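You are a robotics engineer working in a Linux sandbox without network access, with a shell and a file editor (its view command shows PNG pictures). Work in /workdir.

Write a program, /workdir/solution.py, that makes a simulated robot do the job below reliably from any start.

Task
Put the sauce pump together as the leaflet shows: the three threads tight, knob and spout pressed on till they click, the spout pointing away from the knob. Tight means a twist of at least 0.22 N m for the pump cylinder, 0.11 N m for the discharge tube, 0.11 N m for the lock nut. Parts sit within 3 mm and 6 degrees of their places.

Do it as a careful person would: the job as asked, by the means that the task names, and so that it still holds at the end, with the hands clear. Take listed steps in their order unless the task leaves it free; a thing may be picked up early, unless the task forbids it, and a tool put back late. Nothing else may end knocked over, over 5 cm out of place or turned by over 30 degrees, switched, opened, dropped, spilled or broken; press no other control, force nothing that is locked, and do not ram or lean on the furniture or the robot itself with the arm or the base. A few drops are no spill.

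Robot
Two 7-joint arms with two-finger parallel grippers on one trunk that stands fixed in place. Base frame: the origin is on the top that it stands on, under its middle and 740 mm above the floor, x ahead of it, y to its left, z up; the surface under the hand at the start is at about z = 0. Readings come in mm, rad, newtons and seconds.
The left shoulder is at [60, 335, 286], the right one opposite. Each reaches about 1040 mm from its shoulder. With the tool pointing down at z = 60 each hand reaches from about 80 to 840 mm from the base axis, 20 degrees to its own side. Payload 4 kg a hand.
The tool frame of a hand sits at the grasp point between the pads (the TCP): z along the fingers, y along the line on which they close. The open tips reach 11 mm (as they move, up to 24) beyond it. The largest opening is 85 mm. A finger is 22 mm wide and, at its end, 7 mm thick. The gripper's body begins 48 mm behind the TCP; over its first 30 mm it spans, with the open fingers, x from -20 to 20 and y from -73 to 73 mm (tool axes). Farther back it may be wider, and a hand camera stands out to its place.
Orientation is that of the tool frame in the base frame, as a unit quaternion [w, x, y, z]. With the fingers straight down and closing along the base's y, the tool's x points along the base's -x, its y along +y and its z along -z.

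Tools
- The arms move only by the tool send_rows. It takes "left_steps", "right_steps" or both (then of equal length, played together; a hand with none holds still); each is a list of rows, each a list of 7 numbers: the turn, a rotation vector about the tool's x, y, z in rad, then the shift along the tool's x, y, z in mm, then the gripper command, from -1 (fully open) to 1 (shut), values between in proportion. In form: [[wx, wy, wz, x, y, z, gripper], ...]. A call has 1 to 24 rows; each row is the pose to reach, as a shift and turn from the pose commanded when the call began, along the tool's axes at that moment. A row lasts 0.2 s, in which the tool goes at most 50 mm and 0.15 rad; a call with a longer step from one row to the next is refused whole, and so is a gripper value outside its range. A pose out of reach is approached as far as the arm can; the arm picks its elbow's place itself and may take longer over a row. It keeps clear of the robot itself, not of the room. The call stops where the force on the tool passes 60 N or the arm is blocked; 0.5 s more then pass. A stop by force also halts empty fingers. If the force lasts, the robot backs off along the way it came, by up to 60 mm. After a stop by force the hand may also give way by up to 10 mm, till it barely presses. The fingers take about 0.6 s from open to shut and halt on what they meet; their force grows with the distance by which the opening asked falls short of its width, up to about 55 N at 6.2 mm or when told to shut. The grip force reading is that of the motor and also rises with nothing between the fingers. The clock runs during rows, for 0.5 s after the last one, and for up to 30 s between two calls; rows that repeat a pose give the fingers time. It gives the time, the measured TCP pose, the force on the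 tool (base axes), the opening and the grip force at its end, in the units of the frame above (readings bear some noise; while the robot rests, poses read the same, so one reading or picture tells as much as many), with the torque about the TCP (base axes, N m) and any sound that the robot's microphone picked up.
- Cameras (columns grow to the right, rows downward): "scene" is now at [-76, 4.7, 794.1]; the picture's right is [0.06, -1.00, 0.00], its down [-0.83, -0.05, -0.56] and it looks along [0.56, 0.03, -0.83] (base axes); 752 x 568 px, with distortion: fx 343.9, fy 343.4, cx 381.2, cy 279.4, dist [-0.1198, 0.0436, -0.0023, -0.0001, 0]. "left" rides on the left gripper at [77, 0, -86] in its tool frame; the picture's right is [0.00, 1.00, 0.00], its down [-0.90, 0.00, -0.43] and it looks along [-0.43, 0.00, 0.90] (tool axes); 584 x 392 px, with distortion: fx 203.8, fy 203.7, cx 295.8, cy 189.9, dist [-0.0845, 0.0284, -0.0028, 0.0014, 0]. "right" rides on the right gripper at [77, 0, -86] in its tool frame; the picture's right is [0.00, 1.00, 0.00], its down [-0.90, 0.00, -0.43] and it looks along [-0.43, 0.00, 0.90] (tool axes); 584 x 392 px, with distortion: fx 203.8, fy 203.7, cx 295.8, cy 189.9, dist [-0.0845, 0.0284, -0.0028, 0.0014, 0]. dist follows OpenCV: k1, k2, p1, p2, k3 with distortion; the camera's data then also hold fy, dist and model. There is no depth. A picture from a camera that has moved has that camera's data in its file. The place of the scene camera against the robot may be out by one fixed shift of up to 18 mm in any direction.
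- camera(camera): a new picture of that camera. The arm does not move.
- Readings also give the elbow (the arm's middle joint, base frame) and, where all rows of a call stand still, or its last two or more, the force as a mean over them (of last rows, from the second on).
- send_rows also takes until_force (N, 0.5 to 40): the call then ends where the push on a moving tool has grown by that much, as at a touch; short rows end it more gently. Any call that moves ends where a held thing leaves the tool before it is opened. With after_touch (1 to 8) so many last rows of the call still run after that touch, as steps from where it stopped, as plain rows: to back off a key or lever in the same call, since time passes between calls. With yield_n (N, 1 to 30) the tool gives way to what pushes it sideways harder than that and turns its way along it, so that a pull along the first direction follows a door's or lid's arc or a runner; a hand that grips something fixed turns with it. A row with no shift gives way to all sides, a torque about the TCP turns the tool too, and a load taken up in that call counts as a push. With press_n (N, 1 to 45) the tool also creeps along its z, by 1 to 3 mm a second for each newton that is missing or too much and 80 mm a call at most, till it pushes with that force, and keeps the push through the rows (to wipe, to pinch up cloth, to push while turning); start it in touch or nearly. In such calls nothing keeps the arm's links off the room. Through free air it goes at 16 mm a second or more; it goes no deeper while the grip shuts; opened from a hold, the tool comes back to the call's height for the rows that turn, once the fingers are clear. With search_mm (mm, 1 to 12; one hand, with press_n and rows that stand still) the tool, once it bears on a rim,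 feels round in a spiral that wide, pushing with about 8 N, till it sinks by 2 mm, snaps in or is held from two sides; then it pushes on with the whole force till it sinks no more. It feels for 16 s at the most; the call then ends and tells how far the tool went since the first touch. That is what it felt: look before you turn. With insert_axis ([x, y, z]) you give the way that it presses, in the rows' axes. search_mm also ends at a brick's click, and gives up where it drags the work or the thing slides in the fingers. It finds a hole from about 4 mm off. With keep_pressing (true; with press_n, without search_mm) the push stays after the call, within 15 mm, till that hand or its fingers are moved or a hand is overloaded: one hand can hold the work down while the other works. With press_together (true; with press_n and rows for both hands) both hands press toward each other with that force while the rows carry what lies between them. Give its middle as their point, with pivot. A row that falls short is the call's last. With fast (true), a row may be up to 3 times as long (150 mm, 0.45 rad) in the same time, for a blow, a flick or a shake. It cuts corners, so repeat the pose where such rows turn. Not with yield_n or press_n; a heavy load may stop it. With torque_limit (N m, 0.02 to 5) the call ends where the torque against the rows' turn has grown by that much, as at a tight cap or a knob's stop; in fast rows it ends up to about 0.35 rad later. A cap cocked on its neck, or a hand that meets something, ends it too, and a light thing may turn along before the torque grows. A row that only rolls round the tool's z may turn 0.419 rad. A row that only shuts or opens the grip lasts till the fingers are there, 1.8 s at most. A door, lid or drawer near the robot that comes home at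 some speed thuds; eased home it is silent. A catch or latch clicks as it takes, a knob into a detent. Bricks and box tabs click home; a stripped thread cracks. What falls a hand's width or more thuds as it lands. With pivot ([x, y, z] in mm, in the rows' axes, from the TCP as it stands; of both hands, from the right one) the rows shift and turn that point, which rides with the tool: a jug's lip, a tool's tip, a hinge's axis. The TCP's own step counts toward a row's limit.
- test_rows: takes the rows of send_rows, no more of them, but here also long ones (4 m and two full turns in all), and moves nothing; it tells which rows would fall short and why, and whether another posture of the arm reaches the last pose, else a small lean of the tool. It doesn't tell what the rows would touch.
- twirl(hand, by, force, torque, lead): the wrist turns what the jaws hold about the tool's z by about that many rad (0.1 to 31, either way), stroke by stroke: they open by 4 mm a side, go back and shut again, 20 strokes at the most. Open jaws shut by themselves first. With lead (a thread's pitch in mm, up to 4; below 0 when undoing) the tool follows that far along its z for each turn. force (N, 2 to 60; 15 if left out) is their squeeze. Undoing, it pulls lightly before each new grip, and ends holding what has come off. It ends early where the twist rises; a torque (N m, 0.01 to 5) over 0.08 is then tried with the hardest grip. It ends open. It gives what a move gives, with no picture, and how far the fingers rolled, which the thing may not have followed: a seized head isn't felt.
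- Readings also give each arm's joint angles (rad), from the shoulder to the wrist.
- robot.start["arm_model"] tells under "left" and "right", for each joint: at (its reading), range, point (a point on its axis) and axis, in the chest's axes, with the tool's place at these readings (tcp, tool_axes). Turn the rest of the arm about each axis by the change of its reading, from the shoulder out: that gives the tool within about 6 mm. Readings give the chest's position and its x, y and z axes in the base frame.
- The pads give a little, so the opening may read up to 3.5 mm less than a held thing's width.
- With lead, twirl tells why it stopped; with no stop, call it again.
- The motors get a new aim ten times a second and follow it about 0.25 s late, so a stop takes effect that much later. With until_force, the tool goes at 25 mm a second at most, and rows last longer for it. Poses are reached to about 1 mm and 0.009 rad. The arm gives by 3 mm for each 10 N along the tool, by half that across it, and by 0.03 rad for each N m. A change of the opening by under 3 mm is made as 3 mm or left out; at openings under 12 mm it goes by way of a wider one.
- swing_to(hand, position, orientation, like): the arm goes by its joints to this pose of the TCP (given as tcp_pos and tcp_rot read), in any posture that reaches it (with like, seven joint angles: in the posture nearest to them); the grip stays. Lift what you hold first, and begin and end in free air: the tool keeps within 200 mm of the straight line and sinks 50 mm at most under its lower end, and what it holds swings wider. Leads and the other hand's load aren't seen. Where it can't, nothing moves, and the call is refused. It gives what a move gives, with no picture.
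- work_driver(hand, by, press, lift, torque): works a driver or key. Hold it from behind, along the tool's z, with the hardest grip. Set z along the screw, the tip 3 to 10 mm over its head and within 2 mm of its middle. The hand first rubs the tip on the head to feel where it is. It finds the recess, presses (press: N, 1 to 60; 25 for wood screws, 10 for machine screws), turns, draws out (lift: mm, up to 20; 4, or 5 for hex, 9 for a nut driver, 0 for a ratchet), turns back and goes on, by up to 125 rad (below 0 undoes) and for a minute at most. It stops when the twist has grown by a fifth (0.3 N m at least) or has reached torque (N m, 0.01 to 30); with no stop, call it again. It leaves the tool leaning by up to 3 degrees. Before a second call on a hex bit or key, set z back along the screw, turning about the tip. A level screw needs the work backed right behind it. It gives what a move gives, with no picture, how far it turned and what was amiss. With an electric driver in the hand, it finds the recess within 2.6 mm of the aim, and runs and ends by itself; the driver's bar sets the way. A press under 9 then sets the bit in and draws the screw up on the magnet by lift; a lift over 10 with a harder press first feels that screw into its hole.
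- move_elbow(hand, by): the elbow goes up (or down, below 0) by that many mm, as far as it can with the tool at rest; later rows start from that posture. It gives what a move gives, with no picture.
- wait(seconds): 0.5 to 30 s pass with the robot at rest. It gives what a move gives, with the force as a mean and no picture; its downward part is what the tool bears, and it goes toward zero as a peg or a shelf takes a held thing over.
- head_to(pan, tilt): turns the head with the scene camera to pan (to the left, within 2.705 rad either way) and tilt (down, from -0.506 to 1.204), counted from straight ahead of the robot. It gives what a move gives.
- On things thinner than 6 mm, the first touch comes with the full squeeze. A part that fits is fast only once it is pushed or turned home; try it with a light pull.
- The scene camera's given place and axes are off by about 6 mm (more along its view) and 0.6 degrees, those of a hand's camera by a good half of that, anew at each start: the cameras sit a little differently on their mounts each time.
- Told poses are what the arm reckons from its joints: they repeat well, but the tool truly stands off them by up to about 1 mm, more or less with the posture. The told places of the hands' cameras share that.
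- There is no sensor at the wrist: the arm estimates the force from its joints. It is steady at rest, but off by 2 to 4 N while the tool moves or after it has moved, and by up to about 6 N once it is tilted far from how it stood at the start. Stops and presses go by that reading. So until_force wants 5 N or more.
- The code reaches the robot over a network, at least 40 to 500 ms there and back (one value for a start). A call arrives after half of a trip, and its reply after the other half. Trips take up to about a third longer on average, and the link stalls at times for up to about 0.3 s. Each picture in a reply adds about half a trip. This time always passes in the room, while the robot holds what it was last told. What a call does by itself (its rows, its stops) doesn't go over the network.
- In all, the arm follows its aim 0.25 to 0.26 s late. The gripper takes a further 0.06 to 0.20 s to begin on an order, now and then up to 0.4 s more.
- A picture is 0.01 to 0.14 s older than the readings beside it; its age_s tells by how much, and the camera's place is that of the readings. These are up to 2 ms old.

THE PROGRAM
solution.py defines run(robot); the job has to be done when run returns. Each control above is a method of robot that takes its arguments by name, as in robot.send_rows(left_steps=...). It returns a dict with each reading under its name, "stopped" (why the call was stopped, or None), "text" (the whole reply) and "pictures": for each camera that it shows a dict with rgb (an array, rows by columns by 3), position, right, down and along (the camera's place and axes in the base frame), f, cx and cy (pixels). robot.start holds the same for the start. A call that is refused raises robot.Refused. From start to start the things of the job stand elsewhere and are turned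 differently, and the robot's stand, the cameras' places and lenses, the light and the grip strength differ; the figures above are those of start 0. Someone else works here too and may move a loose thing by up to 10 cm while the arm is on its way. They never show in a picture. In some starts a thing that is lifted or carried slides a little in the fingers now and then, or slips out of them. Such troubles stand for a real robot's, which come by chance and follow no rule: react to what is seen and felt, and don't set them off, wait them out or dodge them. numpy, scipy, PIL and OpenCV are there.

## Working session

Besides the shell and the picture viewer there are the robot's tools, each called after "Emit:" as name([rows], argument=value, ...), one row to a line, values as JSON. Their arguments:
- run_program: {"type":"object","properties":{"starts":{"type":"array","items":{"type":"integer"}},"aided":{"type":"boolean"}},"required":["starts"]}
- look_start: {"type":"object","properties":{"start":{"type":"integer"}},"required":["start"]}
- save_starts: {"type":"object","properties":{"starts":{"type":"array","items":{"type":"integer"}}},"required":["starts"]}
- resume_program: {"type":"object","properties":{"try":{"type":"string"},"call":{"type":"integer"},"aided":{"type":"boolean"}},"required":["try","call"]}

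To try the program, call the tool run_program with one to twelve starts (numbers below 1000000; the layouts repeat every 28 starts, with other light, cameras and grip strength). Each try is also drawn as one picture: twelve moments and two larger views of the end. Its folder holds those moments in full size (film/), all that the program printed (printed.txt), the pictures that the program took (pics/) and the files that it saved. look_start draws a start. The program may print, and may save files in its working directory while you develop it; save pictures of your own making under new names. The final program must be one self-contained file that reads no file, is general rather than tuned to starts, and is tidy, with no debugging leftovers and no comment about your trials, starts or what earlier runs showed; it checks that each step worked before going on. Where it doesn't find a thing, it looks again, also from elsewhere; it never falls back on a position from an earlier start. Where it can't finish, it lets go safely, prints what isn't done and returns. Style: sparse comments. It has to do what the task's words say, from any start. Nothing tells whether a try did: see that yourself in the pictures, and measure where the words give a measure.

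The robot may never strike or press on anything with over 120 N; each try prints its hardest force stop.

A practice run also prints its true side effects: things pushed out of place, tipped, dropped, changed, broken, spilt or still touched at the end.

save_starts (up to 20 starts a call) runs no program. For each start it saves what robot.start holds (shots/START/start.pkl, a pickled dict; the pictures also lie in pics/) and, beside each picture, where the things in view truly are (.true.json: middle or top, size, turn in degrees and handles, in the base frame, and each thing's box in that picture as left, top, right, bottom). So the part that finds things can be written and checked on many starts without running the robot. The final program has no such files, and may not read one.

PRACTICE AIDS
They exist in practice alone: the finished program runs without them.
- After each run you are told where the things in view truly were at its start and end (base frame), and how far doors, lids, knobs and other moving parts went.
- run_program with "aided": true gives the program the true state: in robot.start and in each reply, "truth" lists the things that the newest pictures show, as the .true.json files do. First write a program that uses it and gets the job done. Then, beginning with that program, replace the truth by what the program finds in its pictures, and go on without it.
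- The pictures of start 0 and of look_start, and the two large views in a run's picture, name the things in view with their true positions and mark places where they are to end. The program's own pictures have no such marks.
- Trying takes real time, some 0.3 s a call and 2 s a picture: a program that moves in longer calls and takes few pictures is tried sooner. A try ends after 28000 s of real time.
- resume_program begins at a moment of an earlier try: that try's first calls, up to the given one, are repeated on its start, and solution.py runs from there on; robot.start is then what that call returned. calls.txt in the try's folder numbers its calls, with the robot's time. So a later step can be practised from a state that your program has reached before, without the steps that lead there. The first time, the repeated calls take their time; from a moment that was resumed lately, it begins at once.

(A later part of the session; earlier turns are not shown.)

```bash
cd /workdir && cat src/j_handling.py src/i_bench.py
```

```text
SLACK, LIFT = 12.0, 30.0
DEPTH_TRUST = 0.5  # a single camera tells distance poorly


class Handler(Bench):
    """Picks parts up, turns them the right way up and puts them down."""

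    def chances(self, arm, part, T, ways):
        """For the part at T, per way of holding it: the cost and the part's pose, spun about its axis if it is round."""
        top = np.arctan2(T[2, 1], T[2, 0]) if abs(T[2, 2]) < 0.98 else 0.0
        spins = np.array([T @ roll(top + a) for a in part.spins] if part.round else [T])
        tools = spins[None] @ np.array([way[0] for way in ways])[:, None]
        costs = np.where((tools[..., 2, 2] < 0.03) & (np.abs(tools[..., 2, 1]) < 0.75), 0.0, np.inf)
        costs += 1.5 * np.abs(tools[..., 2, 1]) + 0.8 * (1 + tools[..., 2, 2]) ** 2
        things, own, widths = self.things(part), part.solids(T), np.array([way[1] for way in ways])
        for width in set(widths):
            shut, wide = hand_spheres(width), hand_spheres(min(FULLY_OPEN, width + SLACK))
            for spheres, back, up, solids, least in (
                    (shut, 0, 0, self.surfaces(), 1.0), (HAND_BODY, 0, 0, self.surfaces(), 5.0),
                    (shut, 0, 0, own, -0.6), (shut, 0, 0, things, 1.0),
                    (wide, 0, 0, self.surfaces(), 1.0), (wide, 0, 0, things, 1.0), (wide, 25, 0, things + own, 2.0),
                    (wide, 50, 0, things + own, 3.0), (shut, 0, 15, things, 1.5), (shut, 0, LIFT, things, 3.0)):
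                live = np.isfinite(costs) & (widths == width)[:, None]
                room = clearance(carried(spheres, pose(up * UP) @ tools[live] @ pose((0, 0, -back))), solids, 8.0)
                costs[live] += np.where(room < least, np.inf, 0.2 * (8 - room) * (solids is things))
        live = np.isfinite(costs)
        costs[live] += np.maximum(*(arm.effort(tools[live] @ pose((0, 0, -back)), self.solids(part)) for back in (0, 50)))
        return costs.min(axis=1), spins[costs.argmin(axis=1)]

    def plan(self, part, ways, places):
        """The cheapest arm, way, pose of the part now and pose at one of the (pose, cost) places; None if there is none."""
        best = (np.inf, None)
        for arm, now in [(arm, T) for arm in self.arms.values() for T in part.same_poses(part.T)]:
            first, starts = self.chances(arm, part, now, ways)
            first += [way[2] + 2.0 * self.failures.get((part.name, arm.name, way[0].tobytes()), 0) for way in ways]
            first += 0.5 * (gap(arm.T, PARKING[arm.name])[0] < 30)
            for T, extra in places:
                usable = np.flatnonzero(first + extra < best[0])
                if len(usable):
                    second, ends = self.chances(arm, part, T, [ways[k] for k in usable])
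                    total = first[usable] + second + extra
                    k = total.argmin()
                    if total[k] < best[0]:
                        best = (total[k], (arm, ways[usable[k]], starts[usable[k]], ends[k]))
        return best

    def free_spots(self, part, count=3):
        """Places on the board with the most room round them."""
        grid = np.array([(u, v, BOARD_TOP) for u in range(-240, 241, 12) for v in range(-150, 61, 12)], float)
        points = apply(self.board, grid)
        room = np.full(len(grid), 75.0)
        for solid in self.things(part):
            tall = max(solid.T[2, 3] + solid.half[-1] - 40, 0)
            room = np.minimum(room, solid.distance(points + 3 * UP) - min(0.25 * tall, 30))
        worth, spots = room - 0.04 * np.abs(grid[:, 0] - 40) + 0.05 * grid[:, 1], []
        for _ in range(count):
            k = worth.argmax()
            spots.append((points[k], (75 - room[k]) / 30))
            worth[np.linalg.norm(points - points[k], axis=1) < 70] = -np.inf
        return spots

    def put_down_places(self, part, rests, turns):
        """Poses at free spots. Where the fingers need it, a part that can't topple may be let go 4 mm over the board."""
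        places = [(resting(part, rot(UP * turn) @ rest, spot + 4 * UP * (part.height * abs(rest[2, 2]) < 40)), cost)
                  for spot, cost in self.free_spots(part) for rest in rests for turn in turns]
        room = clearance(carried(np.pad(part.skin, ((0, 0), (0, 1))), np.array([T for T, _ in places])), self.things(part))
        return [place for place, space in zip(places, room) if space > 6]

    def next_move(self, part, seat):
        """How to take the part: to its seat if that can be done well, else to a spot where it rests better."""
        direct = self.plan(part, part.grasps(True), [(seat, 0.0)])
        if direct[0] < 7.0:
            return direct[1], True
        ways = part.grasps(False)
        for rests, turns in part.layings():
            places = self.put_down_places(part, rests, turns)
            if not part.round or abs(rests[0][2, 2]) < 0.4:
                places = [(T, cost + self.cost_after(part, self.fallen(part, T), seat)) for T, cost in places]
            cost, plan = self.plan(part, ways, places)
            if plan and (direct[1] is None or (cost < direct[0] + 4 and part.name not in self.moved)):
                return plan, False
        if direct[1] is None:
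            raise Trouble(f"no hand can take the {part.name}")
        return direct[1], True

    def cost_after(self, part, T, seat):
        """What the next move would cost with the part put down at T."""
        before, part.T = part.T, T
        if part.round:
            cost = self.plan(part, part.grasps(False), self.put_down_places(part, part.rests()[:1], [0.0])[:1])[0]
        else:
            cost = self.plan(part, part.grasps(True), [(seat, 0.0)])[0]
        part.T = before
        return cost

    def fallen(self, part, T):
        """How the part comes to rest when it is let go at T, just over the board."""
        axes = axes_from(UP, T[:3, 0]) if part.round and T[2, 2] > 0.7 else T[:3, :3]
        return resting(part, axes, np.r_[apply(T, part.middle)[:2], self.board[2, 3] + BOARD_TOP])

    def levelled(self, part):
        """The part's pose, set level on what bears it if it plainly stands there."""
        if part.T[2, 2] < 0.95:
            return part.T
        T = pose(axes=axes_from(UP, part.T[:3, 0]))
        T = shifted(T, part.centre - apply(T, part.middle))
        at_home = part.home is not None and norm(T[:3, 3] - (self.board @ part.home)[:3, 3]) < 4
        space = T[2, 3] - (self.board @ part.home)[2, 3] if at_home else hover(part, T, self.board)
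        foot = apply(inverse(self.board) @ T, part.skin[part.skin[:, 2] < 1])
        borne = (np.abs(foot[:, :2] - BOARD_MIDDLE) < BOARD_HALF).all(axis=1).mean()
        plain = part.T[2, 2] > 0.995 or (part.size < 25 and borne in (0, 1))
        return shifted(T, -space * UP) if plain and abs(space) < 2.5 else part.T

    def examine(self, part, views):
        """Measures a loose part in close views. Tells whether all is still much as it was thought to be."""
        before, others = part.T, self.things(part)
        found = settle_on(part, before, views, others, 3.0, self.board)
        if (part.size < 25 and part.home is None) or found[1] < 0.7:
            found = try_rests(part, found, views, others, self.board)
        if found[1] < 0.8:
            found = polish(part, found, views, others, 12, self.board)
        gone, centre = self.recheck(views, part), part.centre
        part.T = settle_on(part, found[0], views, others, 1.0, self.board)[0] if found[1] > ALIKE - 0.13 else None
        if part.T is None:
            self.mistaken.append((part, centre))
            gone.append(centre)
        for point in gone[-1:]:
            self.search_around(views, point)
        self.locate(part, centre)
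        part.T = self.levelled(part)
        if part.plain and part.T[:3, 2] @ before[:3, 2] < -0.5:
            part.T = part.end_over_end(part.T)
        if part.round:
            part.T = part.T @ pose(axes=axes_from(UP, part.T[:3, :3].T @ before[:3, 0]))
        far, turned = gap(before @ pose(part.middle), part.T @ pose(part.middle))
        return not gone and far < 5 and turned < 0.15

    def take(self, arm, part, way):
        """Grips the part and lifts it. Tells whether it did, or found things changed first."""
        grip, width, _ = way
        self.make_way(arm)
        arm.grip(FULLY_OPEN if width > 40 else 70.0)
        tool = part.T @ grip
        views = self.study(arm, tool @ pose((0, 0, -50)), part.centre, [tool, shifted(tool, LIFT * UP)])
        if not views:
            raise Trouble(f"the {arm.name} hand can't get at the {part.name}")
        if not self.examine(part, views):
            return False
        self.close_on(arm, part, way)
        arm.move(shifted(arm.aim, LIFT * UP), shift=8.0)
        self.check_grip(arm)
        return True

    def off_ground(self, tool, width):
        """The tool's pose, raised if the fingers would touch the board or the table."""
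        return shifted(tool, UP * max(0.0, 1.2 - clearance(carried(hand_spheres(width), tool[None]), self.surfaces())[0]))

    def close_on(self, arm, part, way):
        grip, width, _ = way
        tool = self.off_ground(part.T @ grip, width)
        arm.opening = min(FULLY_OPEN, width + SLACK)
        arm.travel(tool @ pose((0, 0, -45)), self.solids(), [tool, shifted(tool, LIFT * UP)])
        if arm.move(tool, shift=8.0, until_force=12.0):
            arm.move(tool @ pose((0, 0, -50)))
            raise Trouble(f"the fingers met something at the {part.name}")
        arm.settle(tool, 0.6, 2)
        arm.grip(max(0.0, width - part.squeeze))
        held = inverse(arm.T) @ part.T
        held[1, 3] -= apply(held @ grip, UP * (finger_reach(width) - 5))[1]
        arm.part, arm.held, arm.gripped, arm.touched, part.T = part, held, arm.width, False, None
        self.released.discard(part.name)
        if not -5.0 < arm.width - width < 2.5 or (width > part.squeeze + 1 and arm.width < width - part.squeeze - 0.5):
            self.let_go(arm)
            raise Trouble(f"the fingers missed the {part.name}")

    def check_grip(self, arm):
        if arm.width < arm.gripped - 1.5:
            raise Dropped(f"the {arm.part.name} slipped from the fingers")

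    def let_go(self, arm):
        """Opens the hand and draws it back."""
        part = arm.part
        part.T, arm.part = arm.T @ arm.held, None
        arm.grip(min(FULLY_OPEN, arm.gripped + SLACK + 2))
        arm.aim = arm.T
        arm.move(arm.aim @ pose((0, 0, -50)), shift=15.0)

    def measure_held(self, arm, views):
        """Finds how the part sits between the fingers. It may have slid downward or swung round."""
        part, views = arm.part, [view.in_hand() for view in views]
        pivot = apply(inverse(arm.held), (0, 0, finger_reach(arm.width) - 7))
        down = axes_from(-arm.T[2, :3] * (1, 0, 1))
        turns = np.array([0.01, 0.03, 0.01]) * (not isinstance(part, Ball))
        spin = freedom(0, (0, 0, 0.04 * isinstance(part, Spout)), arm.held[:3, :3])
        free = np.hstack([freedom((0.9, 0.9, 0.15), axes=down), freedom(0, turns), spin])
        T, support = fit(part.shape, arm.held, views, free, pivot=pivot, layer=part.layer)
        deeper = (T[:3, 3] - arm.held[:3, 3]) @ down[:, 0]
        found = (shifted(T, -(1 - DEPTH_TRUST) * deeper * down[:, 0]), support)
        for slid in (3.0, 8.0):
            free = np.hstack([freedom((0.25, 0.8, 3.0), axes=down), freedom(0, turns * (1, 2, 1))])
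            T, support = fit(part.shape, shifted(arm.held, slid * down[:, 2]), views, free, pivot=pivot, layer=part.layer)
            if support > found[1] + 0.04 and (apply(T, part.middle) - apply(arm.held, part.middle)) @ down[:, 2] > 1.5:
                found, arm.touched = (T, support), False
        for swing in (0.25, -0.25, 0.5, -0.5) if found[1] < 0.7 * part.usual and turns.any() else ():
            start = motion(np.r_[0, 0, 0, swing * EY], apply(arm.held, pivot)) @ arm.held
            free = np.hstack([freedom((1.0, 0.8, 2.0), axes=down), freedom(0, turns * (1, 3, 1))])
            T, support = fit(part.shape, start, views, free, pivot=pivot, layer=part.layer)
            if support > found[1] + 0.12:
                found = (T, support)
        arm.held = found[0]
        return found[1]

    def tool_for(self, arm, T):
        """The tool's pose that brings the held part to T; a round part may be spun about its axis."""
        return T @ inverse(arm.held)

    def put_down(self, arm, T):
        part, tool = arm.part, self.tool_for(arm, T)
        arm.travel(shifted(tool, LIFT * UP), self.solids(), [tool, tool @ pose((0, 0, -50))])
        self.check_grip(arm)
        self.measure_held(arm, [arm.picture()])
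        tool = self.off_ground(self.tool_for(arm, shifted(T, -(hover(part, T, self.board) + 0.3) * UP)), arm.gripped)
        arm.move(shifted(tool, 6 * UP), shift=10.0)
        arm.move(arm.aimed_at(tool), shift=1.6, until_force=8.0)
        self.let_go(arm)
        part.T = self.fallen(part, T)
        self.moved.add(part.name)

    def fetch(self, part, seat):
        """Gets the part into a hand that can mount it. Gives the arm, and the seat's pose spun to suit that hand."""
        for _ in range(8):
            self.locate(part)
            (arm, way, part.T, end), final = self.next_move(part, seat)
            key = (part.name, arm.name, way[0].tobytes())
            self.failures[key] = self.failures.get(key, 0) + 1
            taken = self.take(arm, part, way)
            self.failures[key] -= 1
            if taken and final:
                return arm, end
            if taken:
                self.put_down(arm, end)
        raise Trouble(f"the {part.name} could not be brought into the hand")

    def set_aside(self, arm):
        """Puts the held part down at a free spot, lying or standing as it is held."""
        part = arm.part
        now = (arm.T @ arm.held)[:3, :3]
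        rests = [axes_from(rest[:, 2], now[:, 0]) if part.round and abs(rest[2, 2]) > 0.99 else rest
                 for rest in part.rests() if not 0.09 < abs(rest[2, 2]) < 0.99 or not part.round]
        places = [(T @ roll(spin), cost) for T, cost in self.put_down_places(part, rests, SPINS[::2])
                  for spin in (SPINS[::4] if part.round and abs(T[2, 2]) < 0.99 else (0,))]
        tools = np.array([self.tool_for(arm, T) for T, _ in places])
        costs = arm.effort(tools, self.solids()) + [cost + gap(arm.T, T)[1] for (_, cost), T in zip(places, tools)]
        costs[clearance(carried(hand_spheres(min(FULLY_OPEN, arm.gripped + SLACK + 2)), tools), self.solids()) < 1] = np.inf
        if not np.isfinite(costs.min()):
            raise Trouble(f"there is no room to put the {part.name} down")
        self.put_down(arm, places[costs.argmin()][0])

    def look_again(self, part):
        """Finds a loose part anew, from above."""
        near, part.T = part.centre * (1, 1, 0), None
        self.locate(part, near)
TABLE = Solid(pose((500, 0, -50)), (2000, 2000, 50))
POSTS = [Solid(pose((60, y, 150)), (60, 190)) for y in (-335, 335)] + [Solid(pose((-60, 0, 400)), (70, 50, 450))]
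TOOL_DOWN = axes_from(-UP, -EX)
PARKING = {"left": pose((300, 450, 350), TOOL_DOWN), "right": pose((420, -520, 380), TOOL_DOWN)}
SURVEY = {"right": [(-330, 60, 305, 0.0), (-340, -80, 305, -0.8), (-200, -100, 305, -1.6), (-130, 70, 305, -0.8)],
          "left": [(60, 40, 400, 3.1), (230, 70, 305, 3.1), (230, -120, 305, 2.3), (30, -150, 305, 1.6),
                   (40, 70, 305, 1.6), (-130, 0, 305, 2.3)]}
ALIKE = 0.55


class Bench:
    """The robot, and what it knows of the things before it."""

    def __init__(self, robot):
        self.robot, self.state, self.heard = robot, robot.start, []
        self.arms = {name: Arm(self, name) for name in HANDS}
        self.parts = {part.name: part for part in kit()}
        self.body = self.parts["body"]
        self.body.seat = np.eye(4)
        self.board, self.last, self.fixtures, self.mistaken, self.failures = None, None, [], [], {}
        self.moved, self.released, self.doubted, self.unsure = set(), set(), [], []

    def surfaces(self):
        return [TABLE, BOARD.solids[0].moved(self.board)]

    def things(self, *without):
        return self.fixtures + [solid for part in self.parts.values() if part.T is not None and part not in without
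                                for solid in part.solids()]

    def solids(self, *without):
        return self.surfaces() + self.things(*without)

    def loose(self):
        held = [arm.part for arm in self.arms.values()]
        return [part for part in self.parts.values() if part.seat is None and part not in held]

    def make_way(self, arm, solids=None):
        """Parks the other arm."""
        for other in self.arms.values():
            if other is not arm and gap(other.T, PARKING[other.name])[0] > 30:
                other.travel(PARKING[other.name], solids or self.solids())

    def unknown_room(self):
        """Where things may be, as long as they haven't been seen."""
        return [TABLE, *POSTS, Solid(self.board @ pose((0, -40, 90)), (420, 200, 85)),
                Solid(self.board @ pose((0, 330, 135)), (380, 115, 135))]

    def view_from_above(self, arm, place, roll, solids):
        """A picture from a place over the board, or from as near to it as the arm gets."""
        eye, down = apply(self.board, place), rot(UP * roll) @ -self.board[:3, 1]
        inward = unit((arm.kin.points[1] - eye) * (1, 1, 0))
        poses = np.array([arm.camera_pose(eye + back * inward, eye + back * inward - UP + 0.2 * d, d)
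                          for back in range(0, 181, 30) for d in (rot(UP * turn) @ down for turn in (0, 0.8, -0.8))])
        costs = arm.effort(poses, solids) + 0.2 * np.arange(len(poses))
        costs[clearance(carried(arm.body(), poses), solids) < 8] = np.inf
        for k in [k for k in np.argsort(costs) if np.isfinite(costs[k])][:3]:
            try:
                arm.travel(poses[k], solids)
                return [arm.picture()]
            except Trouble:
                continue
        return []

    def survey(self, solids, aside=0.0):
        views = []
        for name, places in SURVEY.items():
            arm = self.arms[name]
            self.make_way(arm, solids)
            arm.grip(FULLY_OPEN)
            for u, v, z, roll in places:
                views += self.view_from_above(arm, (u + aside, v + aside, z), roll, solids)
        return views

    def scene(self):
        return View(self.robot.camera(camera="scene")["pictures"]["scene"])

    def get_bearings(self):
        """Finds the board, the leaflet and the parts, and learns how the cameras sit on the hands."""
        for arm in self.arms.values():
            arm.move(shifted(arm.T, UP * max(1.0, 360 - arm.T[2, 3])))
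        for arm in self.arms.values():
            arm.travel(PARKING[arm.name], [Solid(pose((500, 0, 0)), (2000, 2000, 280))])
        overview = self.scene()
        self.board = find_board(overview)
        for tilt in (1.15, 0.8):
            if self.board is None:
                self.robot.head_to(pan=0.0, tilt=tilt)
                overview = self.scene()
                self.board = find_board(overview)
        if self.board is None:
            raise Trouble("the board is not to be seen")
        views = self.survey(self.unknown_room())
        homed = [part for part in self.parts.values() if part.home is not None]
        scenery = sum((part.shape.moved(part.home) for part in homed), BOARD + BODY)
        turned = self.board @ pose((*2 * BOARD_MIDDLE, 0), rot(UP * np.pi))
        self.board, _ = max((fit(scenery, T, views, freedom((16, 16, 0), (0, 0, 0.02))) for T in (self.board, turned)),
                            key=lambda f: f[1])
        self.board, support = adjust(scenery, self.board, views, 8.0)
        if support < 0.3:
            raise Trouble("the board does not look as it should")
        leaflet, support = find_leaflet(overview, self.board, views)
        stand = LEAFLET.solids + [Solid(pose((0, 40, 80)), (170, 55, 80))]
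        self.body.T = self.board
        self.fixtures = POSTS + [
            Solid(self.board @ pose((u, v, top / 2)), (radius, top / 2)) for u, v, radius, top in PEGS] + (
            [s.moved(leaflet, 0.5) for s in stand] if support > 0.2 else self.unknown_room()[-1:])
        self.search(views, (-540, -290), (480, 250))
        for arm in reversed(self.arms.values()):
            self.make_way(arm)
            views += self.study(arm, self.over_body(arm), self.board[:3, 3] + 30 * UP)
        self.board, _ = adjust(scenery, self.board, views, 3.0, self.things(self.body, *homed)[len(self.fixtures):])
        self.body.T = self.board

    def over_body(self, arm):
        poses = np.array([self.board @ pose(UP * z, rot(UP * turn) @ TOOL_DOWN)
                          for z in (100, 150, 220) for turn in np.arange(0, 6.2, np.pi / 4)])
        costs = arm.effort(poses, self.solids()) + poses[:, 2, 3] / 50
        costs[clearance(carried(arm.body(), poses), self.solids()) < 15] = np.inf
        return poses[np.argmin(costs)]

    def search(self, views, low, high):
        """Looks for all missing parts within a rectangle on the board's axes. Gives the finds that stayed doubtful."""
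        if not views:
            return []
        for part in self.loose():
            if part.T is None and part.home is not None:
                T, likeness = settle_on(part, self.board @ part.home, views, POSTS, 1.0, self.board)
                part.T = T if likeness > ALIKE else None
        missing = [part for part in self.loose() if part.T is None]
        known, doubts = self.things(), []
        maps = Search(views, self.board, known, low, high)
        finds = [(*settle_on(part, T, views, known, 3.5, self.board), part) for part in missing for T in maps.proposals(part, 4)]
        for *found, part in sorted(finds, key=lambda f: -f[1]):
            centre = apply(found[0], part.middle)
            if part.T is not None or found[1] < 0.24 or any(p is part and norm(c - centre) < 8 for p, c in self.mistaken):
                continue
            if found[1] < 0.6 and part.size < 25 and not self.occupied(part, found[0]):
                found = try_rests(part, found, views, known, self.board)
            T, likeness = polish(part, found, views, known, 8, self.board) if found[1] < 0.9 else found
            if not self.occupied(part, T):
                if likeness > ALIKE:
                    part.T = T
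                elif not any(p is part and norm(c - centre) < 40 for p, c in doubts):
                    doubts.append((part, centre))
        return doubts

    def occupied(self, part, T):
        points = apply(T, thinned(skin([Solid(s.T, 0.5 * s.half) for s in part.shape.solids]), 60))
        inside = [solid.distance(points) < 1 for solid in self.things(part)]
        return np.any(inside, axis=0).mean() > 0.15

    def search_around(self, views, point, reach=150):
        middle = apply(inverse(self.board), point)[:2]
        self.search(views, middle - reach, middle + reach)

    def look_around(self, point, height):
        arm = min(self.arms.values(), key=lambda a: norm(a.kin.points[1] - point))
        self.make_way(arm)
        arm.grip(FULLY_OPEN)
        u, v, _ = apply(inverse(self.board), point)
        views = [view for du, dv in ((-70, 0), (70, 0), (0, -70))
                 for view in self.view_from_above(arm, (u + du, min(v, 90) + dv, height), SURVEY[arm.name][1][3], self.solids())]
        self.search_around(views, point, 0.8 * height)

    def locate(self, part, near=None):
        """Makes sure that the part's place is known, looking again, closer and from elsewhere if need be."""
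        if part.T is None and near is not None:
            self.look_around(near, 310)
        for aside in (0.0, -50.0):
            if part.T is None:
                views = self.survey(self.solids(), aside)
                self.recheck(views)
                doubts = self.search(views, (-620, -330), (560, 330))
                self.mistaken = []
                for centre in [c for p, c in doubts if p is part][:2]:
                    if part.T is None:
                        self.look_around(centre, 210 + 0.6 * max(p.height for p in self.loose() if p.T is None))
        if part.T is None:
            raise Missing(f"the {part.name} is not to be found")

    def recheck(self, views, *without):
        """Forgets the places of loose parts that are plainly no longer there. Gives those places."""
        gone = []
        for part in self.loose():
            if part.T is not None and part not in without:
                others, points = self.things(part), apply(part.T, part.core)
                clear = [v for v in views if norm(v.eye - part.centre) < 380 and v.sees(points, others, 25).mean() > 0.8]
                if clear and settle_on(part, part.T, clear, others, 2.0, self.board)[1] < 0.4:
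                    gone.append(part.centre)
                    part.T = None
        return gone

    def study(self, arm, T, point, onward=(), aside=0 * EX):
        """Two pictures of a point: one with the tool turned about it, and one from near T."""
        solids, views = self.solids(), []
        for turns, beyond in (((1.57, -1.57, 1.1, -1.1, 0.6, -0.6), ()), ((0.0,), onward)):
            choices = [(turn, lift, share) for turn in turns for lift in (0, 25, 60, 110) for share in (1, 0)]
            poses = np.array([motion(np.r_[0, 0, lift, 0, 0, turn], point) @ T @ pose(aside * share)
                              for turn, lift, share in choices])
            costs = arm.effort(poses, solids) + [1.2 * abs(abs(turn) - 1.57) + lift / 50 - share for turn, lift, share in choices]
            room = clearance(carried(arm.body(), poses), solids)
            costs += np.where(room > min(8.0, room.max() - 1), 0, np.inf)
            eyes = (poses @ arm.mount)[:, :3, 3]
            costs += [3 * any(s.hides(point[None], eye, 0)[0] and s.distance(point) > 1 for s in solids) for eye in eyes]
            best = [k for k in np.argsort(costs) if np.isfinite(costs[k])]
            for k, insist in [(k, False) for k in best[:3]] + [(k, True) for k in best[:len(turns) == 1]]:
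                try:
                    arm.travel(poses[k], solids, beyond, insist)
                except Trouble:
                    continue
                views.append(arm.picture())
                break
        return views
```

```bash
cd /workdir && cat src/g_parts.py src/d_arm.py
```

```text
BOARD_TOP, BODY_TOP = 12.0, 26.0
BOARD_MIDDLE, BOARD_HALF = np.array([0.0, -45.0]), np.array([290.0, 140.0])
BIG_PORT, SMALL_PORT = -24.0, 38.0
SPINS = np.arange(16) * np.pi / 8
PEGS = [(250, -50, 3, 21), (125, -50, 5.2, 21), (210, 30, 5.2, 27), (150, 35, 9.2, 23), (-200, -120, 3, 21),
        (-195, -50, 4.6, 25), (0, -105, 6.5, 15), (-60, -105, 7.5, 15), (-240, 35, 20, 22), (-130, -105, 16, 25),
        (60, -105, 4, 25), (-258.3, -120, 4, 25), (-258.3, -55, 4, 25), (165, -135, 18, 20), (245, -135, 18, 20)]


def ring(bore, radius, height):
    return lathe((bore, 0), (radius, 0), (radius, height), (bore, height))


BOARD = block((*BOARD_MIDDLE, BOARD_TOP / 2), (*BOARD_HALF, BOARD_TOP / 2), 12)
BODY = (block((0, 0, 18.8), (56.1, 27.1, 6.8))
        + lathe((15.3, BODY_TOP), (15.3, 38), (9.5, 38)).moved(pose((BIG_PORT, 0, 0)))
        + lathe((10.3, BODY_TOP), (10.3, 38), (8, 38)).moved(pose((SMALL_PORT, 0, 0))))
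LEAFLET = (block((0, 0, 148.5), (210, 1.5, 148.5), 15).moved(pose((0, -95, 1), rot(-0.47 * EX)))
           + block((0, 0, 1), (210, 96, 1), 15))


def grasp(centre, width, depth, pitch=0.0, side=1, azimuth=0.0):
    """The tool in a part's frame: leaning by pitch from the part's top, the tips `depth` past the centre."""
    z = -np.cos(pitch) * UP - np.sin(pitch) * heading(azimuth)
    y = side * heading(azimuth + np.pi / 2)
    return pose(centre + z * (depth - finger_reach(width)), np.column_stack([np.cross(y, z), y, z]))


class Part:
    """A part of the pump. Its frame stands on the middle of its lower end, as it is mounted.

    grips: height, radius and tip depths of each place that the fingers can take; the first one serves to mount it.
    tilts: the angles of its axis at which it can rest. leans: those of the hand when it is mounted.
    usual: how well it matches a picture of itself. marked: which of its solids bear the colour.
    """

    def __init__(self, name, shape, colour, grips, tilts=(0,), leans=(0,), home=None, squeeze=7.0, layer="tones",
                 usual=0.6, marked=slice(None)):
        self.name, self.shape, self.colour, self.grips = name, shape, colour, grips
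        self.tilts, self.leans, self.home = np.radians(tilts), np.radians(leans), home and pose(home)
        self.squeeze, self.layer, self.usual, self.marked = squeeze, layer, usual, marked
        self.round, self.spins, self.T, self.seat = bool(grips), SPINS, None, None
        self.plain, self.sided = self.round and len(shape.solids) == 1 and not home, False
        self.skin = skin(shape.solids)
        self.middle = (self.skin.min(axis=0) + self.skin.max(axis=0)) / 2
        self.size = np.linalg.norm(self.skin - self.middle, axis=1).max()
        self.height = self.skin[:, 2].max()

    @cached_property
    def core(self):
        """Points just under its coloured surface."""
        sizes = [(s.T, s.half + s.margin) for s in self.shape.solids[self.marked]]
        return thinned(skin([Solid(T, np.maximum(half - 3, 0.45 * half)) for T, half in sizes]), 24)

    @property
    def centre(self):
        return apply(self.T, self.middle)

    def solids(self, T=None):
        return [s.moved(self.T if T is None else T) for s in self.shape.solids]

    def grasps(self, mounting):
        """Each way to hold it: the tool's pose in its frame, the width held and a cost."""
        pitches = self.leans if mounting else np.radians(np.arange(0, 181, 15))
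        return [(grasp(z * UP, 2 * radius, depth, pitch, side) @ pose(aside * EX), 2 * radius,
                 0.5 * k + 0.4 * j + 2.5 * (depth < 1.5) + 2.0 * pitch * mounting + 0.25 * abs(aside))
                for k, (z, radius, depths) in enumerate(self.grips[:1] if mounting else self.grips)
                for j, depth in enumerate(depths) for pitch in pitches for side in (1, -1)
                for aside in ((0, 6, -6) if self.size < 25 and (pitch or not mounting or len(self.tilts) == 1) else (0,))]

    def rests(self):
        return [rot(EY * tilt) for tilt in self.tilts]

    def layings(self):
        """Ways to put it down, the best first: rests and headings. A squat part rights itself from a lean."""
        if not self.round:
            return [(self.rests()[:2], SPINS[::2])]
        lean = 0.6 * np.arctan2(self.skin[self.skin[:, 2] < 1, 0].max(), self.middle[2])
        lying = [rest for rest in self.rests() if abs(rest[2, 2]) < 0.4]
        return ([(self.rests()[:1], [0.0])] + [([rot(EY * min(lean, 0.7))], SPINS[::2])] * int(lean > 0.45)
                + [([rest], SPINS[::2]) for rest in lying[:1]])

    def end_over_end(self, T):
        return T @ pose(UP * self.height, rot(EX * np.pi))

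    def same_poses(self, T):
        """The pose, and the opposite one if nothing is known to tell the ends apart."""
        return [T, self.end_over_end(T)] if self.plain and not self.sided and abs(T[2, 2]) < 0.9 else [T]


class Ball(Part):
    def __init__(self, name, radius, colour):
        super().__init__(name, ball(radius), colour, [(radius, radius, (4.0, 2.0))], leans=(0, 20, 40), squeeze=3.0)
        self.shape.solids = [Solid(pose(UP * radius), (0, 0), radius)]
        self.middle, self.size, self.height, self.plain = UP * radius, radius, 2 * radius, False
        self.skin = self.middle + radius * np.vstack([np.eye(3), -np.eye(3)])


class Seal(Part):
    """A soft ring: it buckles in any but the lightest grip, and holds best by its flats."""

    def __init__(self):
        super().__init__("seal", ring(16.8, 22.5, 5), "red", [(2.5, 22.5, (5.5, 1.3))], home=(-130, -105, 20), squeeze=1.9)
        self.home, self.spins = self.home @ roll(np.radians(15)), np.radians(np.arange(0, 360, 30))


class Plate(Part):
    def __init__(self):
        shape = block((0, 0, 2.5), (60, 28, 2.5))
        for u, radius in ((BIG_PORT, 10.3), (SMALL_PORT, 7.1)):
            shape += hole((u, 0, 5), radius)
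        super().__init__("bridge plate", shape, "black", [], home=(205, -135, 21))

    def grasps(self, mounting):
        return [(grasp(np.array([u, 0, 2.5]), 56, depth, pitch, side), 56.0, 0.1 * abs(u - 20) + 0.2 * (7 - depth) + 2 * abs(pitch))
                for u in (20, 30) for depth in (7, 1.5) for pitch in (0, 0.3, -0.3) for side in (1, -1)]


class Spout(Part):
    def __init__(self):
        shape = lathe((6.4, 0), (10.8, 0), (10.8, 15.3), (10.8, 20.2), (6.3, 24.3)) + pipe(
            [(0, 0, 24.3), (0, 0, 34.5), (2.3, 0, 39.8), (7.5, 0, 42), (45, 0, 42.6), (51.6, 0, 39.7), (62, 0, 24.8)], 5.9)
        super().__init__("spout", shape, "red", [])

    def grasps(self, mounting):
        ways = [(grasp(10 * UP, 21.6, depth, pitch, side, azimuth) @ pose(aside * EX), 21.6,
                 1.5 * abs(pitch - 0.8) + 0.1 * (9 - depth) + 0.15 * abs(aside))
                for depth in (9, 6, 4) for pitch in np.radians((30, 40, 50, 60, 70, 80, 90))
                for azimuth in (np.pi / 2, -np.pi / 2) for side in (1, -1) for aside in (0, 5, -5)]
        if mounting:
            return ways
        return ways + [(pose((x, 0, 42.3), rot(EY * np.pi / 2)) @ grasp(np.zeros(3), 11.8, depth, pitch, side, azimuth + lean),
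                        11.8, 0.5 + 0.03 * abs(x - 26) + 0.2 * (6 - depth) + abs(lean))
                       for x in (26, 18, 36) for depth in (6, 3, 1) for pitch in np.radians((65, 78, 90, 102, 115))
                       for side in (1, -1) for azimuth in (np.pi / 2, -np.pi / 2) for lean in (0, 0.25, -0.25)]

    def rests(self):
        return [rot(EX * np.radians(tilt)) for tilt in (102, -102, 80, -80)]


def thinned(items, count):
    return items[np.random.default_rng(0).permutation(len(items))[:count]]


def skin(solids):
    """Points spread over the outside of the solids."""
    points = []
    for s in solids:
        spans = [np.linspace(-h, h, 2 + int(h / 6)) for h in s.half]
        if len(spans) == 2:
            angles = np.linspace(0, 2 * np.pi, 4 * (2 + int(s.half[0] / 10)), endpoint=False)
            local = [s.half[0] * heading(a) + z * UP for a in angles for z in spans[1]]
        else:
            local = lattice(*spans, 0)[:, :3]
        points.append(apply(s.T, local))
    return np.vstack(points)


def kit():
    """The parts in the leaflet's order."""
    cylinder = lathe((16.5, 0), (19.6, 0), (19.6, 2.4), (20.7, 2.4), (20.7, 15.4), (20.3, 15.4), (20.3, 84.6), (16.5, 84.6))
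    tube = lathe((11.3, 0), (14.6, 0), (14.6, 17.5), (7.5, 24), (7.5, 74.5), (11.7, 74.5), (11.7, 90.5), (5.7, 90.5),
                 (5.7, 135), (3.7, 135))
    plunger = lathe((0, 0), (16.1, 0), (16.1, 14.5), (3.9, 14.5), (3.9, 167.3), (3.0, 168.5), (0, 168.5))
    bush = lathe((4.2, 0), (9.2, 0), (9.2, 5.2), (14, 5.2), (14, 15), (4.2, 15))
    knob = lathe((4.5, 0), (10.5, 0), (10.5, 12), (18.9, 15.2), (18.9, 24.3), (13.1, 31.2), (0, 31.2))
    collars = [Part(f"{which} collar", ring(4.4, 11.3, 10), "blue", [(5, 11.3, (4, 2))], (0, 90), (0, 15, 30),
                    home=(-258.3, v, 17), squeeze=4.0) for which, v in (("first", -55), ("second", -120))]
    return [
        Part("body", BODY, "steel", [], usual=0.5, marked=slice(1)),
        Ball("white ball", 8.0, "white"),
        Ball("blue ball", 6.5, "blue"),
        Seal(),
        Part("cylinder", cylinder, "steel", [(68, 20.3, (10, 14)), (50, 20.3, (12, 8))], (0, 90, 180)),
        Part("discharge tube", tube, "steel", [(82.5, 11.7, (7.5, 5)), (60, 7.5, (8, 5)), (112, 5.7, (7, 4))], (0, 92.3, 84),
             usual=0.42),
        Part("plunger", plunger, "white", [(150, 3.9, (10,)), (60, 3.9, (7, 4)), (90, 3.9, (6, 3)), (30, 3.9, (7, 4)),
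                                           (7.2, 16.1, (6, 3))], (0, 94.5), usual=0.4, marked=slice(1)),
        Plate(),
        Part("lock nut", ring(6.9, 13.6, 12), "brass", [(6, 13.6, (3.5, 2))], (0, 45, 90)),
        Part("guide bush", bush, "white", [(10.1, 14, (4, 2, 1))], (0, 45, 90, 135, 180), (25, 32), squeeze=4.0),
        *collars,
        Part("spring", ring(7, 9, 50), "wire", [(36, 9, (7, 4)), (25, 9, (7, 4)), (14, 9, (7, 4))], (0, 90), squeeze=3.0,
             layer="grain", usual=0.38),
        Part("washer", ring(4.6, 11.9, 5), "red", [(2.5, 11.9, (5, 1.3))], leans=(0, 15, 30), home=(60, -105, 21), squeeze=4.0),
        Part("knob", knob, "black", [(20, 18.9, (6, 4, 9)), (6, 10.5, (4,))], (0, 55, 70, 90, 180), usual=0.65),
        Spout()]
FULLY_OPEN = 85.0


class Trouble(Exception):
    """A step did not go as planned."""


class Missing(Trouble):
    """A part could not be found."""


class Reversed(Trouble):
    """The held part is upside down, which its looks did not tell."""


class Dropped(Exception):
    """The held part left the fingers."""


def steps_along(path, shift=45.0, turn=0.14):
    """Poses along a path, as few as the limits of a row allow. After a long leg the corner is repeated, lest it be cut."""
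    steps, count = [], 0
    for a, b in zip(path, path[1:]):
        far, turned = gap(a, b)
        steps += [a] * (count > 1)
        count = int(np.ceil(max(far / shift, turned / turn, 1e-6)))
        steps += [blend(a, b, (k + 1) / count) for k in range(count)]
    return steps


class Arm:
    def __init__(self, rig, name):
        start = rig.robot.start
        self.rig, self.robot, self.name = rig, rig.robot, name
        self.kin = Kinematics(start["arm_model"][name], pose(start["chest position"], np.array(start["chest axes"]).T))
        self.aim = self.T
        self.opening = FULLY_OPEN
        self.part, self.held, self.gripped, self.touched, self.trail = None, None, FULLY_OPEN, False, []
        self.mount = inverse(self.T) @ told_place(start["pictures"][name])
        self.correction = np.eye(4)

    def reading(self, key):
        return np.array(self.rig.state[f"{self.name}_{key}"], float)

    @property
    def T(self):
        return pose(self.reading("tcp_pos"), Rotation.from_quat(np.roll(self.reading("tcp_rot"), -1)).as_matrix())

    @property
    def q(self):
        return self.reading("joint angles")

    @property
    def width(self):
        return float(self.reading("grip_width"))

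    @property
    def force(self):
        return self.reading("wrist_force")

    def command(self, tool, **arguments):
        reply = self.rig.state = getattr(self.robot, tool)(**arguments)
        self.rig.heard += sounds(reply)
        return reply

    def send(self, goals, **options):
        """Plays the goals as rows; tells why it stopped, if it did."""
        grip = float(np.clip(1 - self.opening / 42.6, -1, 1))
        for first in range(0, len(goals), 24):
            steps = inverse(self.aim) @ np.array(goals[first:first + 24])
            rows = [[*map(float, rotvec(s[:3, :3])), *map(float, s[:3, 3]), grip] for s in steps]
            stopped = self.command("send_rows", **{f"{self.name}_steps": rows}, **options)["stopped"]
            last = self.aim @ steps[-1]
            self.aim = self.T if stopped or "press_n" in options else pose(last[:3, 3], axes_from(last[:3, 2], last[:3, 0]))
            if stopped and self.part and "left the tool" in stopped:
                raise Dropped(f"the {self.part.name} slipped from the fingers")
            if stopped:
                return stopped
        return None

    def move(self, *goals, shift=45.0, turn=0.14, **options):
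        return self.send(steps_along([self.aim, *goals], shift, turn), **options)

    def grip(self, opening, rows=1):
        self.opening = opening
        return self.send([self.aim] * rows)

    def aimed_at(self, goal):
        """The pose to command so that the tool, lagging as it does now, comes to the goal."""
        return goal @ inverse(self.T) @ self.aim

    def settle(self, goal, within=0.35, tries=3):
        for _ in range(tries):
            far, turned = gap(self.T, goal)
            if far < within and turned < 0.006:
                break
            self.move(self.aimed_at(blend(self.T, goal, 0.85)))

    def links(self, q):
        _, points, _ = self.kin.forward(q)
        shares = np.linspace(0, 1, 6)[:, None]
        centres = np.concatenate([points[:, None, a] + shares * (points[:, None, b] - points[:, None, a])
                                  for a, b in ((2, 3), (3, 5))], 1)
        return np.concatenate([centres, np.full(centres.shape[:2] + (1,), 60.0)], 2)

    def body(self):
        """The hand and what it holds, as spheres."""
        load = apply(self.held, self.part.skin) if self.part else np.zeros((0, 3))
        return np.vstack([hand_spheres(max(self.opening, self.width)), np.pad(load, ((0, 0), (0, 1)), constant_values=2.0)])

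    def effort(self, goals, solids):
        """How awkward each goal is for the arm; infinite where it is out of reach."""
        costs = np.full(len(goals), np.inf)
        for flipped, (q, reached) in enumerate(self.kin.postures(goals) if len(goals) else ()):
            margin = np.maximum(self.kin.margin(q), 0.01)
            bend = np.abs(q[:, 5]) + 1e-3
            fine = reached & (margin > 0.12) & (bend > 0.3) & (clearance(self.links(q), solids) > 15)
            cost = 2.0 * flipped + 0.12 * np.abs(q - self.q).max(axis=1) + 0.25 / margin + 0.25 / bend**2
            costs = np.minimum(costs, np.where(fine, cost, np.inf))
        return costs

    def track(self, path, q=None):
        """The joint angles that the controller will take along the path, and whether each pose is within reach."""
        q, taken = self.q if q is None else q, []
        for goal in path:
            q, reached = self.kin.solve(goal[None], q, 3)
            taken.append((q[0], reached[0]))
        return map(np.array, zip(*taken))

    def can_follow(self, path, solids, slack):
        """Whether the arm gets along the path, clear of its joints' ends, of a straight wrist and of the solids."""
        q, reached = self.track(path)
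        return (reached.all() and self.kin.margin(q).min() > min(slack, self.kin.margin(self.q) - 0.06)
                and np.abs(q[:, 5]).min() > min(0.22, abs(self.q[5]) - 0.05)
                and clearance(self.links(q), solids).min() > min(8.0, clearance(self.links(self.q[None]), solids)[0] - 2))

    def raised(self, T, height):
        """The pose lifted to a height, drawn in where the arm would be too short or the wrist too bent."""
        if height <= T[2, 3]:
            return T
        inward = unit((self.kin.points[1] - T[:3, 3]) * (1, 1, 0))
        poses = np.array([shifted(T, UP * (height - T[2, 3]) + back * inward) for back in range(0, 301, 20)])
        q = self.kin.seeds(poses)
        return poses[np.argmax((q[:, 3] > 0.6) & (np.abs(q[:, 5]) < 1.82))]

    def ways_up(self, T, height):
        """Ways from a pose up to a height: straight, or first back along the tool or aside."""
        yield [T, self.raised(T, height)]
        for out in [T @ pose((0, 0, -70))] + [shifted(T, 40 * heading(a) + 10 * UP) for a in np.arange(6) * np.pi / 3]:
            yield [T, out, self.raised(out, height)]

    def arrivals(self, way):
        """Postures at the way's end from which the arm can go back along it to a good posture at its start."""
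        ends = [self.track(steps_along(way, 30.0, 0.12), q[0]) for q, reached in self.kin.postures(way[0][None]) if reached[0]]
        return [q[-1] for q, reached in ends if reached.all()]

    def routes(self, goal, clear):
        yield [self.T, goal]
        floor = min(self.T[2, 3], goal[2, 3])
        for height in [floor + 40] + [h for h in (130, 190, 250, 320, 400) if h > floor + 60]:
            up, down = (next(filter(clear, self.ways_up(T, height)), None) for T in (self.T, goal))
            if up and down:
                yield up + down[::-1]
                here = self.kin.solve(up[-1][None], self.q)[0][0]
                for there in self.arrivals(down):
                    yield [*up, *self.kin.forward(np.linspace(here, there, 14)[1:-1])[0], *down[::-1]]

    def route(self, goal, solids, onward, margin, slack=0.08):
        body, ends = self.body(), np.array([self.T, goal])
        room = clearance(carried(body, ends), solids)

        def clear(way):
            path = np.array(steps_along(way, 12.0, 0.07))
            to_end = np.linalg.norm(path[:, None, :3, 3] - ends[:, :3, 3], axis=2)
            return (clearance(carried(body, path), solids) >= np.minimum(margin, (room - 1.5 + 0.1 * to_end).min(axis=1))).all()

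        return next((way for way in self.routes(goal, clear)
                     if clear(way) and self.can_follow(steps_along(way + list(onward), 30.0, 0.12), solids, slack)), None)

    def lift_elbow(self, tolerated):
        best, reached = self.kin.solve(self.T[None], self.q, 40, 0.5)
        rise = self.kin.forward(best)[1][0, 3, 2] - self.reading("elbow")[2]
        if reached[0] and rise > tolerated:
            self.command("move_elbow", hand=self.name, by=float(rise))
            self.aim = self.T

    def swing(self, goal, solids, branch):
        """Changes posture high above the work."""
        for height in (380, 450):
            a, b = self.raised(self.T, height), self.raised(goal, height)
            way, postures = self.route(a, solids, (), 10.0), self.arrivals([goal, b])[branch:]
            if way and postures:
                self.move(*way[1:])
                turn = np.roll(Rotation.from_matrix(b[:3, :3]).as_quat(), 1)
                try:
                    self.command("swing_to", hand=self.name, position=b[:3, 3].tolist(), orientation=turn.tolist(),
                                 like=postures[0].tolist())
                except self.robot.Refused:
                    continue
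                self.aim = self.T
                return

    def back_out(self, solids):
        """Returns to a high pose that the arm has passed before."""
        for T in [T for T in reversed(self.trail) if T[2, 3] > self.T[2, 3] + 30][:6]:
            way = self.route(T, solids, (), 6.0)
            if way:
                self.move(*way[1:])
                return

    def travel(self, goal, solids, onward=(), insist=True):
        """Goes to the goal clear of the solids, in a posture from which the onward poses can be reached too."""
        self.lift_elbow(45.0)
        remedies = [lambda: self.lift_elbow(4.0), lambda: self.swing(goal, solids, 0), lambda: self.back_out(solids),
                    lambda: self.swing(goal, solids, 1)]
        for remedy in remedies * insist + [None]:
            way = next(filter(None, (self.route(goal, solids, onward, *room) for room in ((14.0, 0.18), (14.0,), (3.0,)))), None)
            if way:
                self.aim, self.trail = self.T, (self.trail + way[:-1])[-30:]
                stopped = self.move(*way[1:])
                far, turned = gap(self.T, goal)
                if not stopped and far < 6 and turned < 0.05:
                    return
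            if remedy:
                remedy()
        raise Trouble(f"the {self.name} arm found no way to {goal[:3, 3].round()}")

    def camera_pose(self, eye, towards, down):
        """The tool pose that puts the camera at `eye`, looking at a point."""
        along = unit(towards - eye)
        return pose(eye, axes_from(along, np.cross(down, along))) @ inverse(self.mount)

    def picture(self):
        return View(self.robot.camera(camera=self.name)["pictures"][self.name], self)


def told_place(picture):
    return pose(picture["position"], axes_from(picture["along"], picture["right"]))


def sounds(reply):
    return [line for line in reply["text"].splitlines() if re.search(r"sound|heard|click|thud|crack", line)]
```

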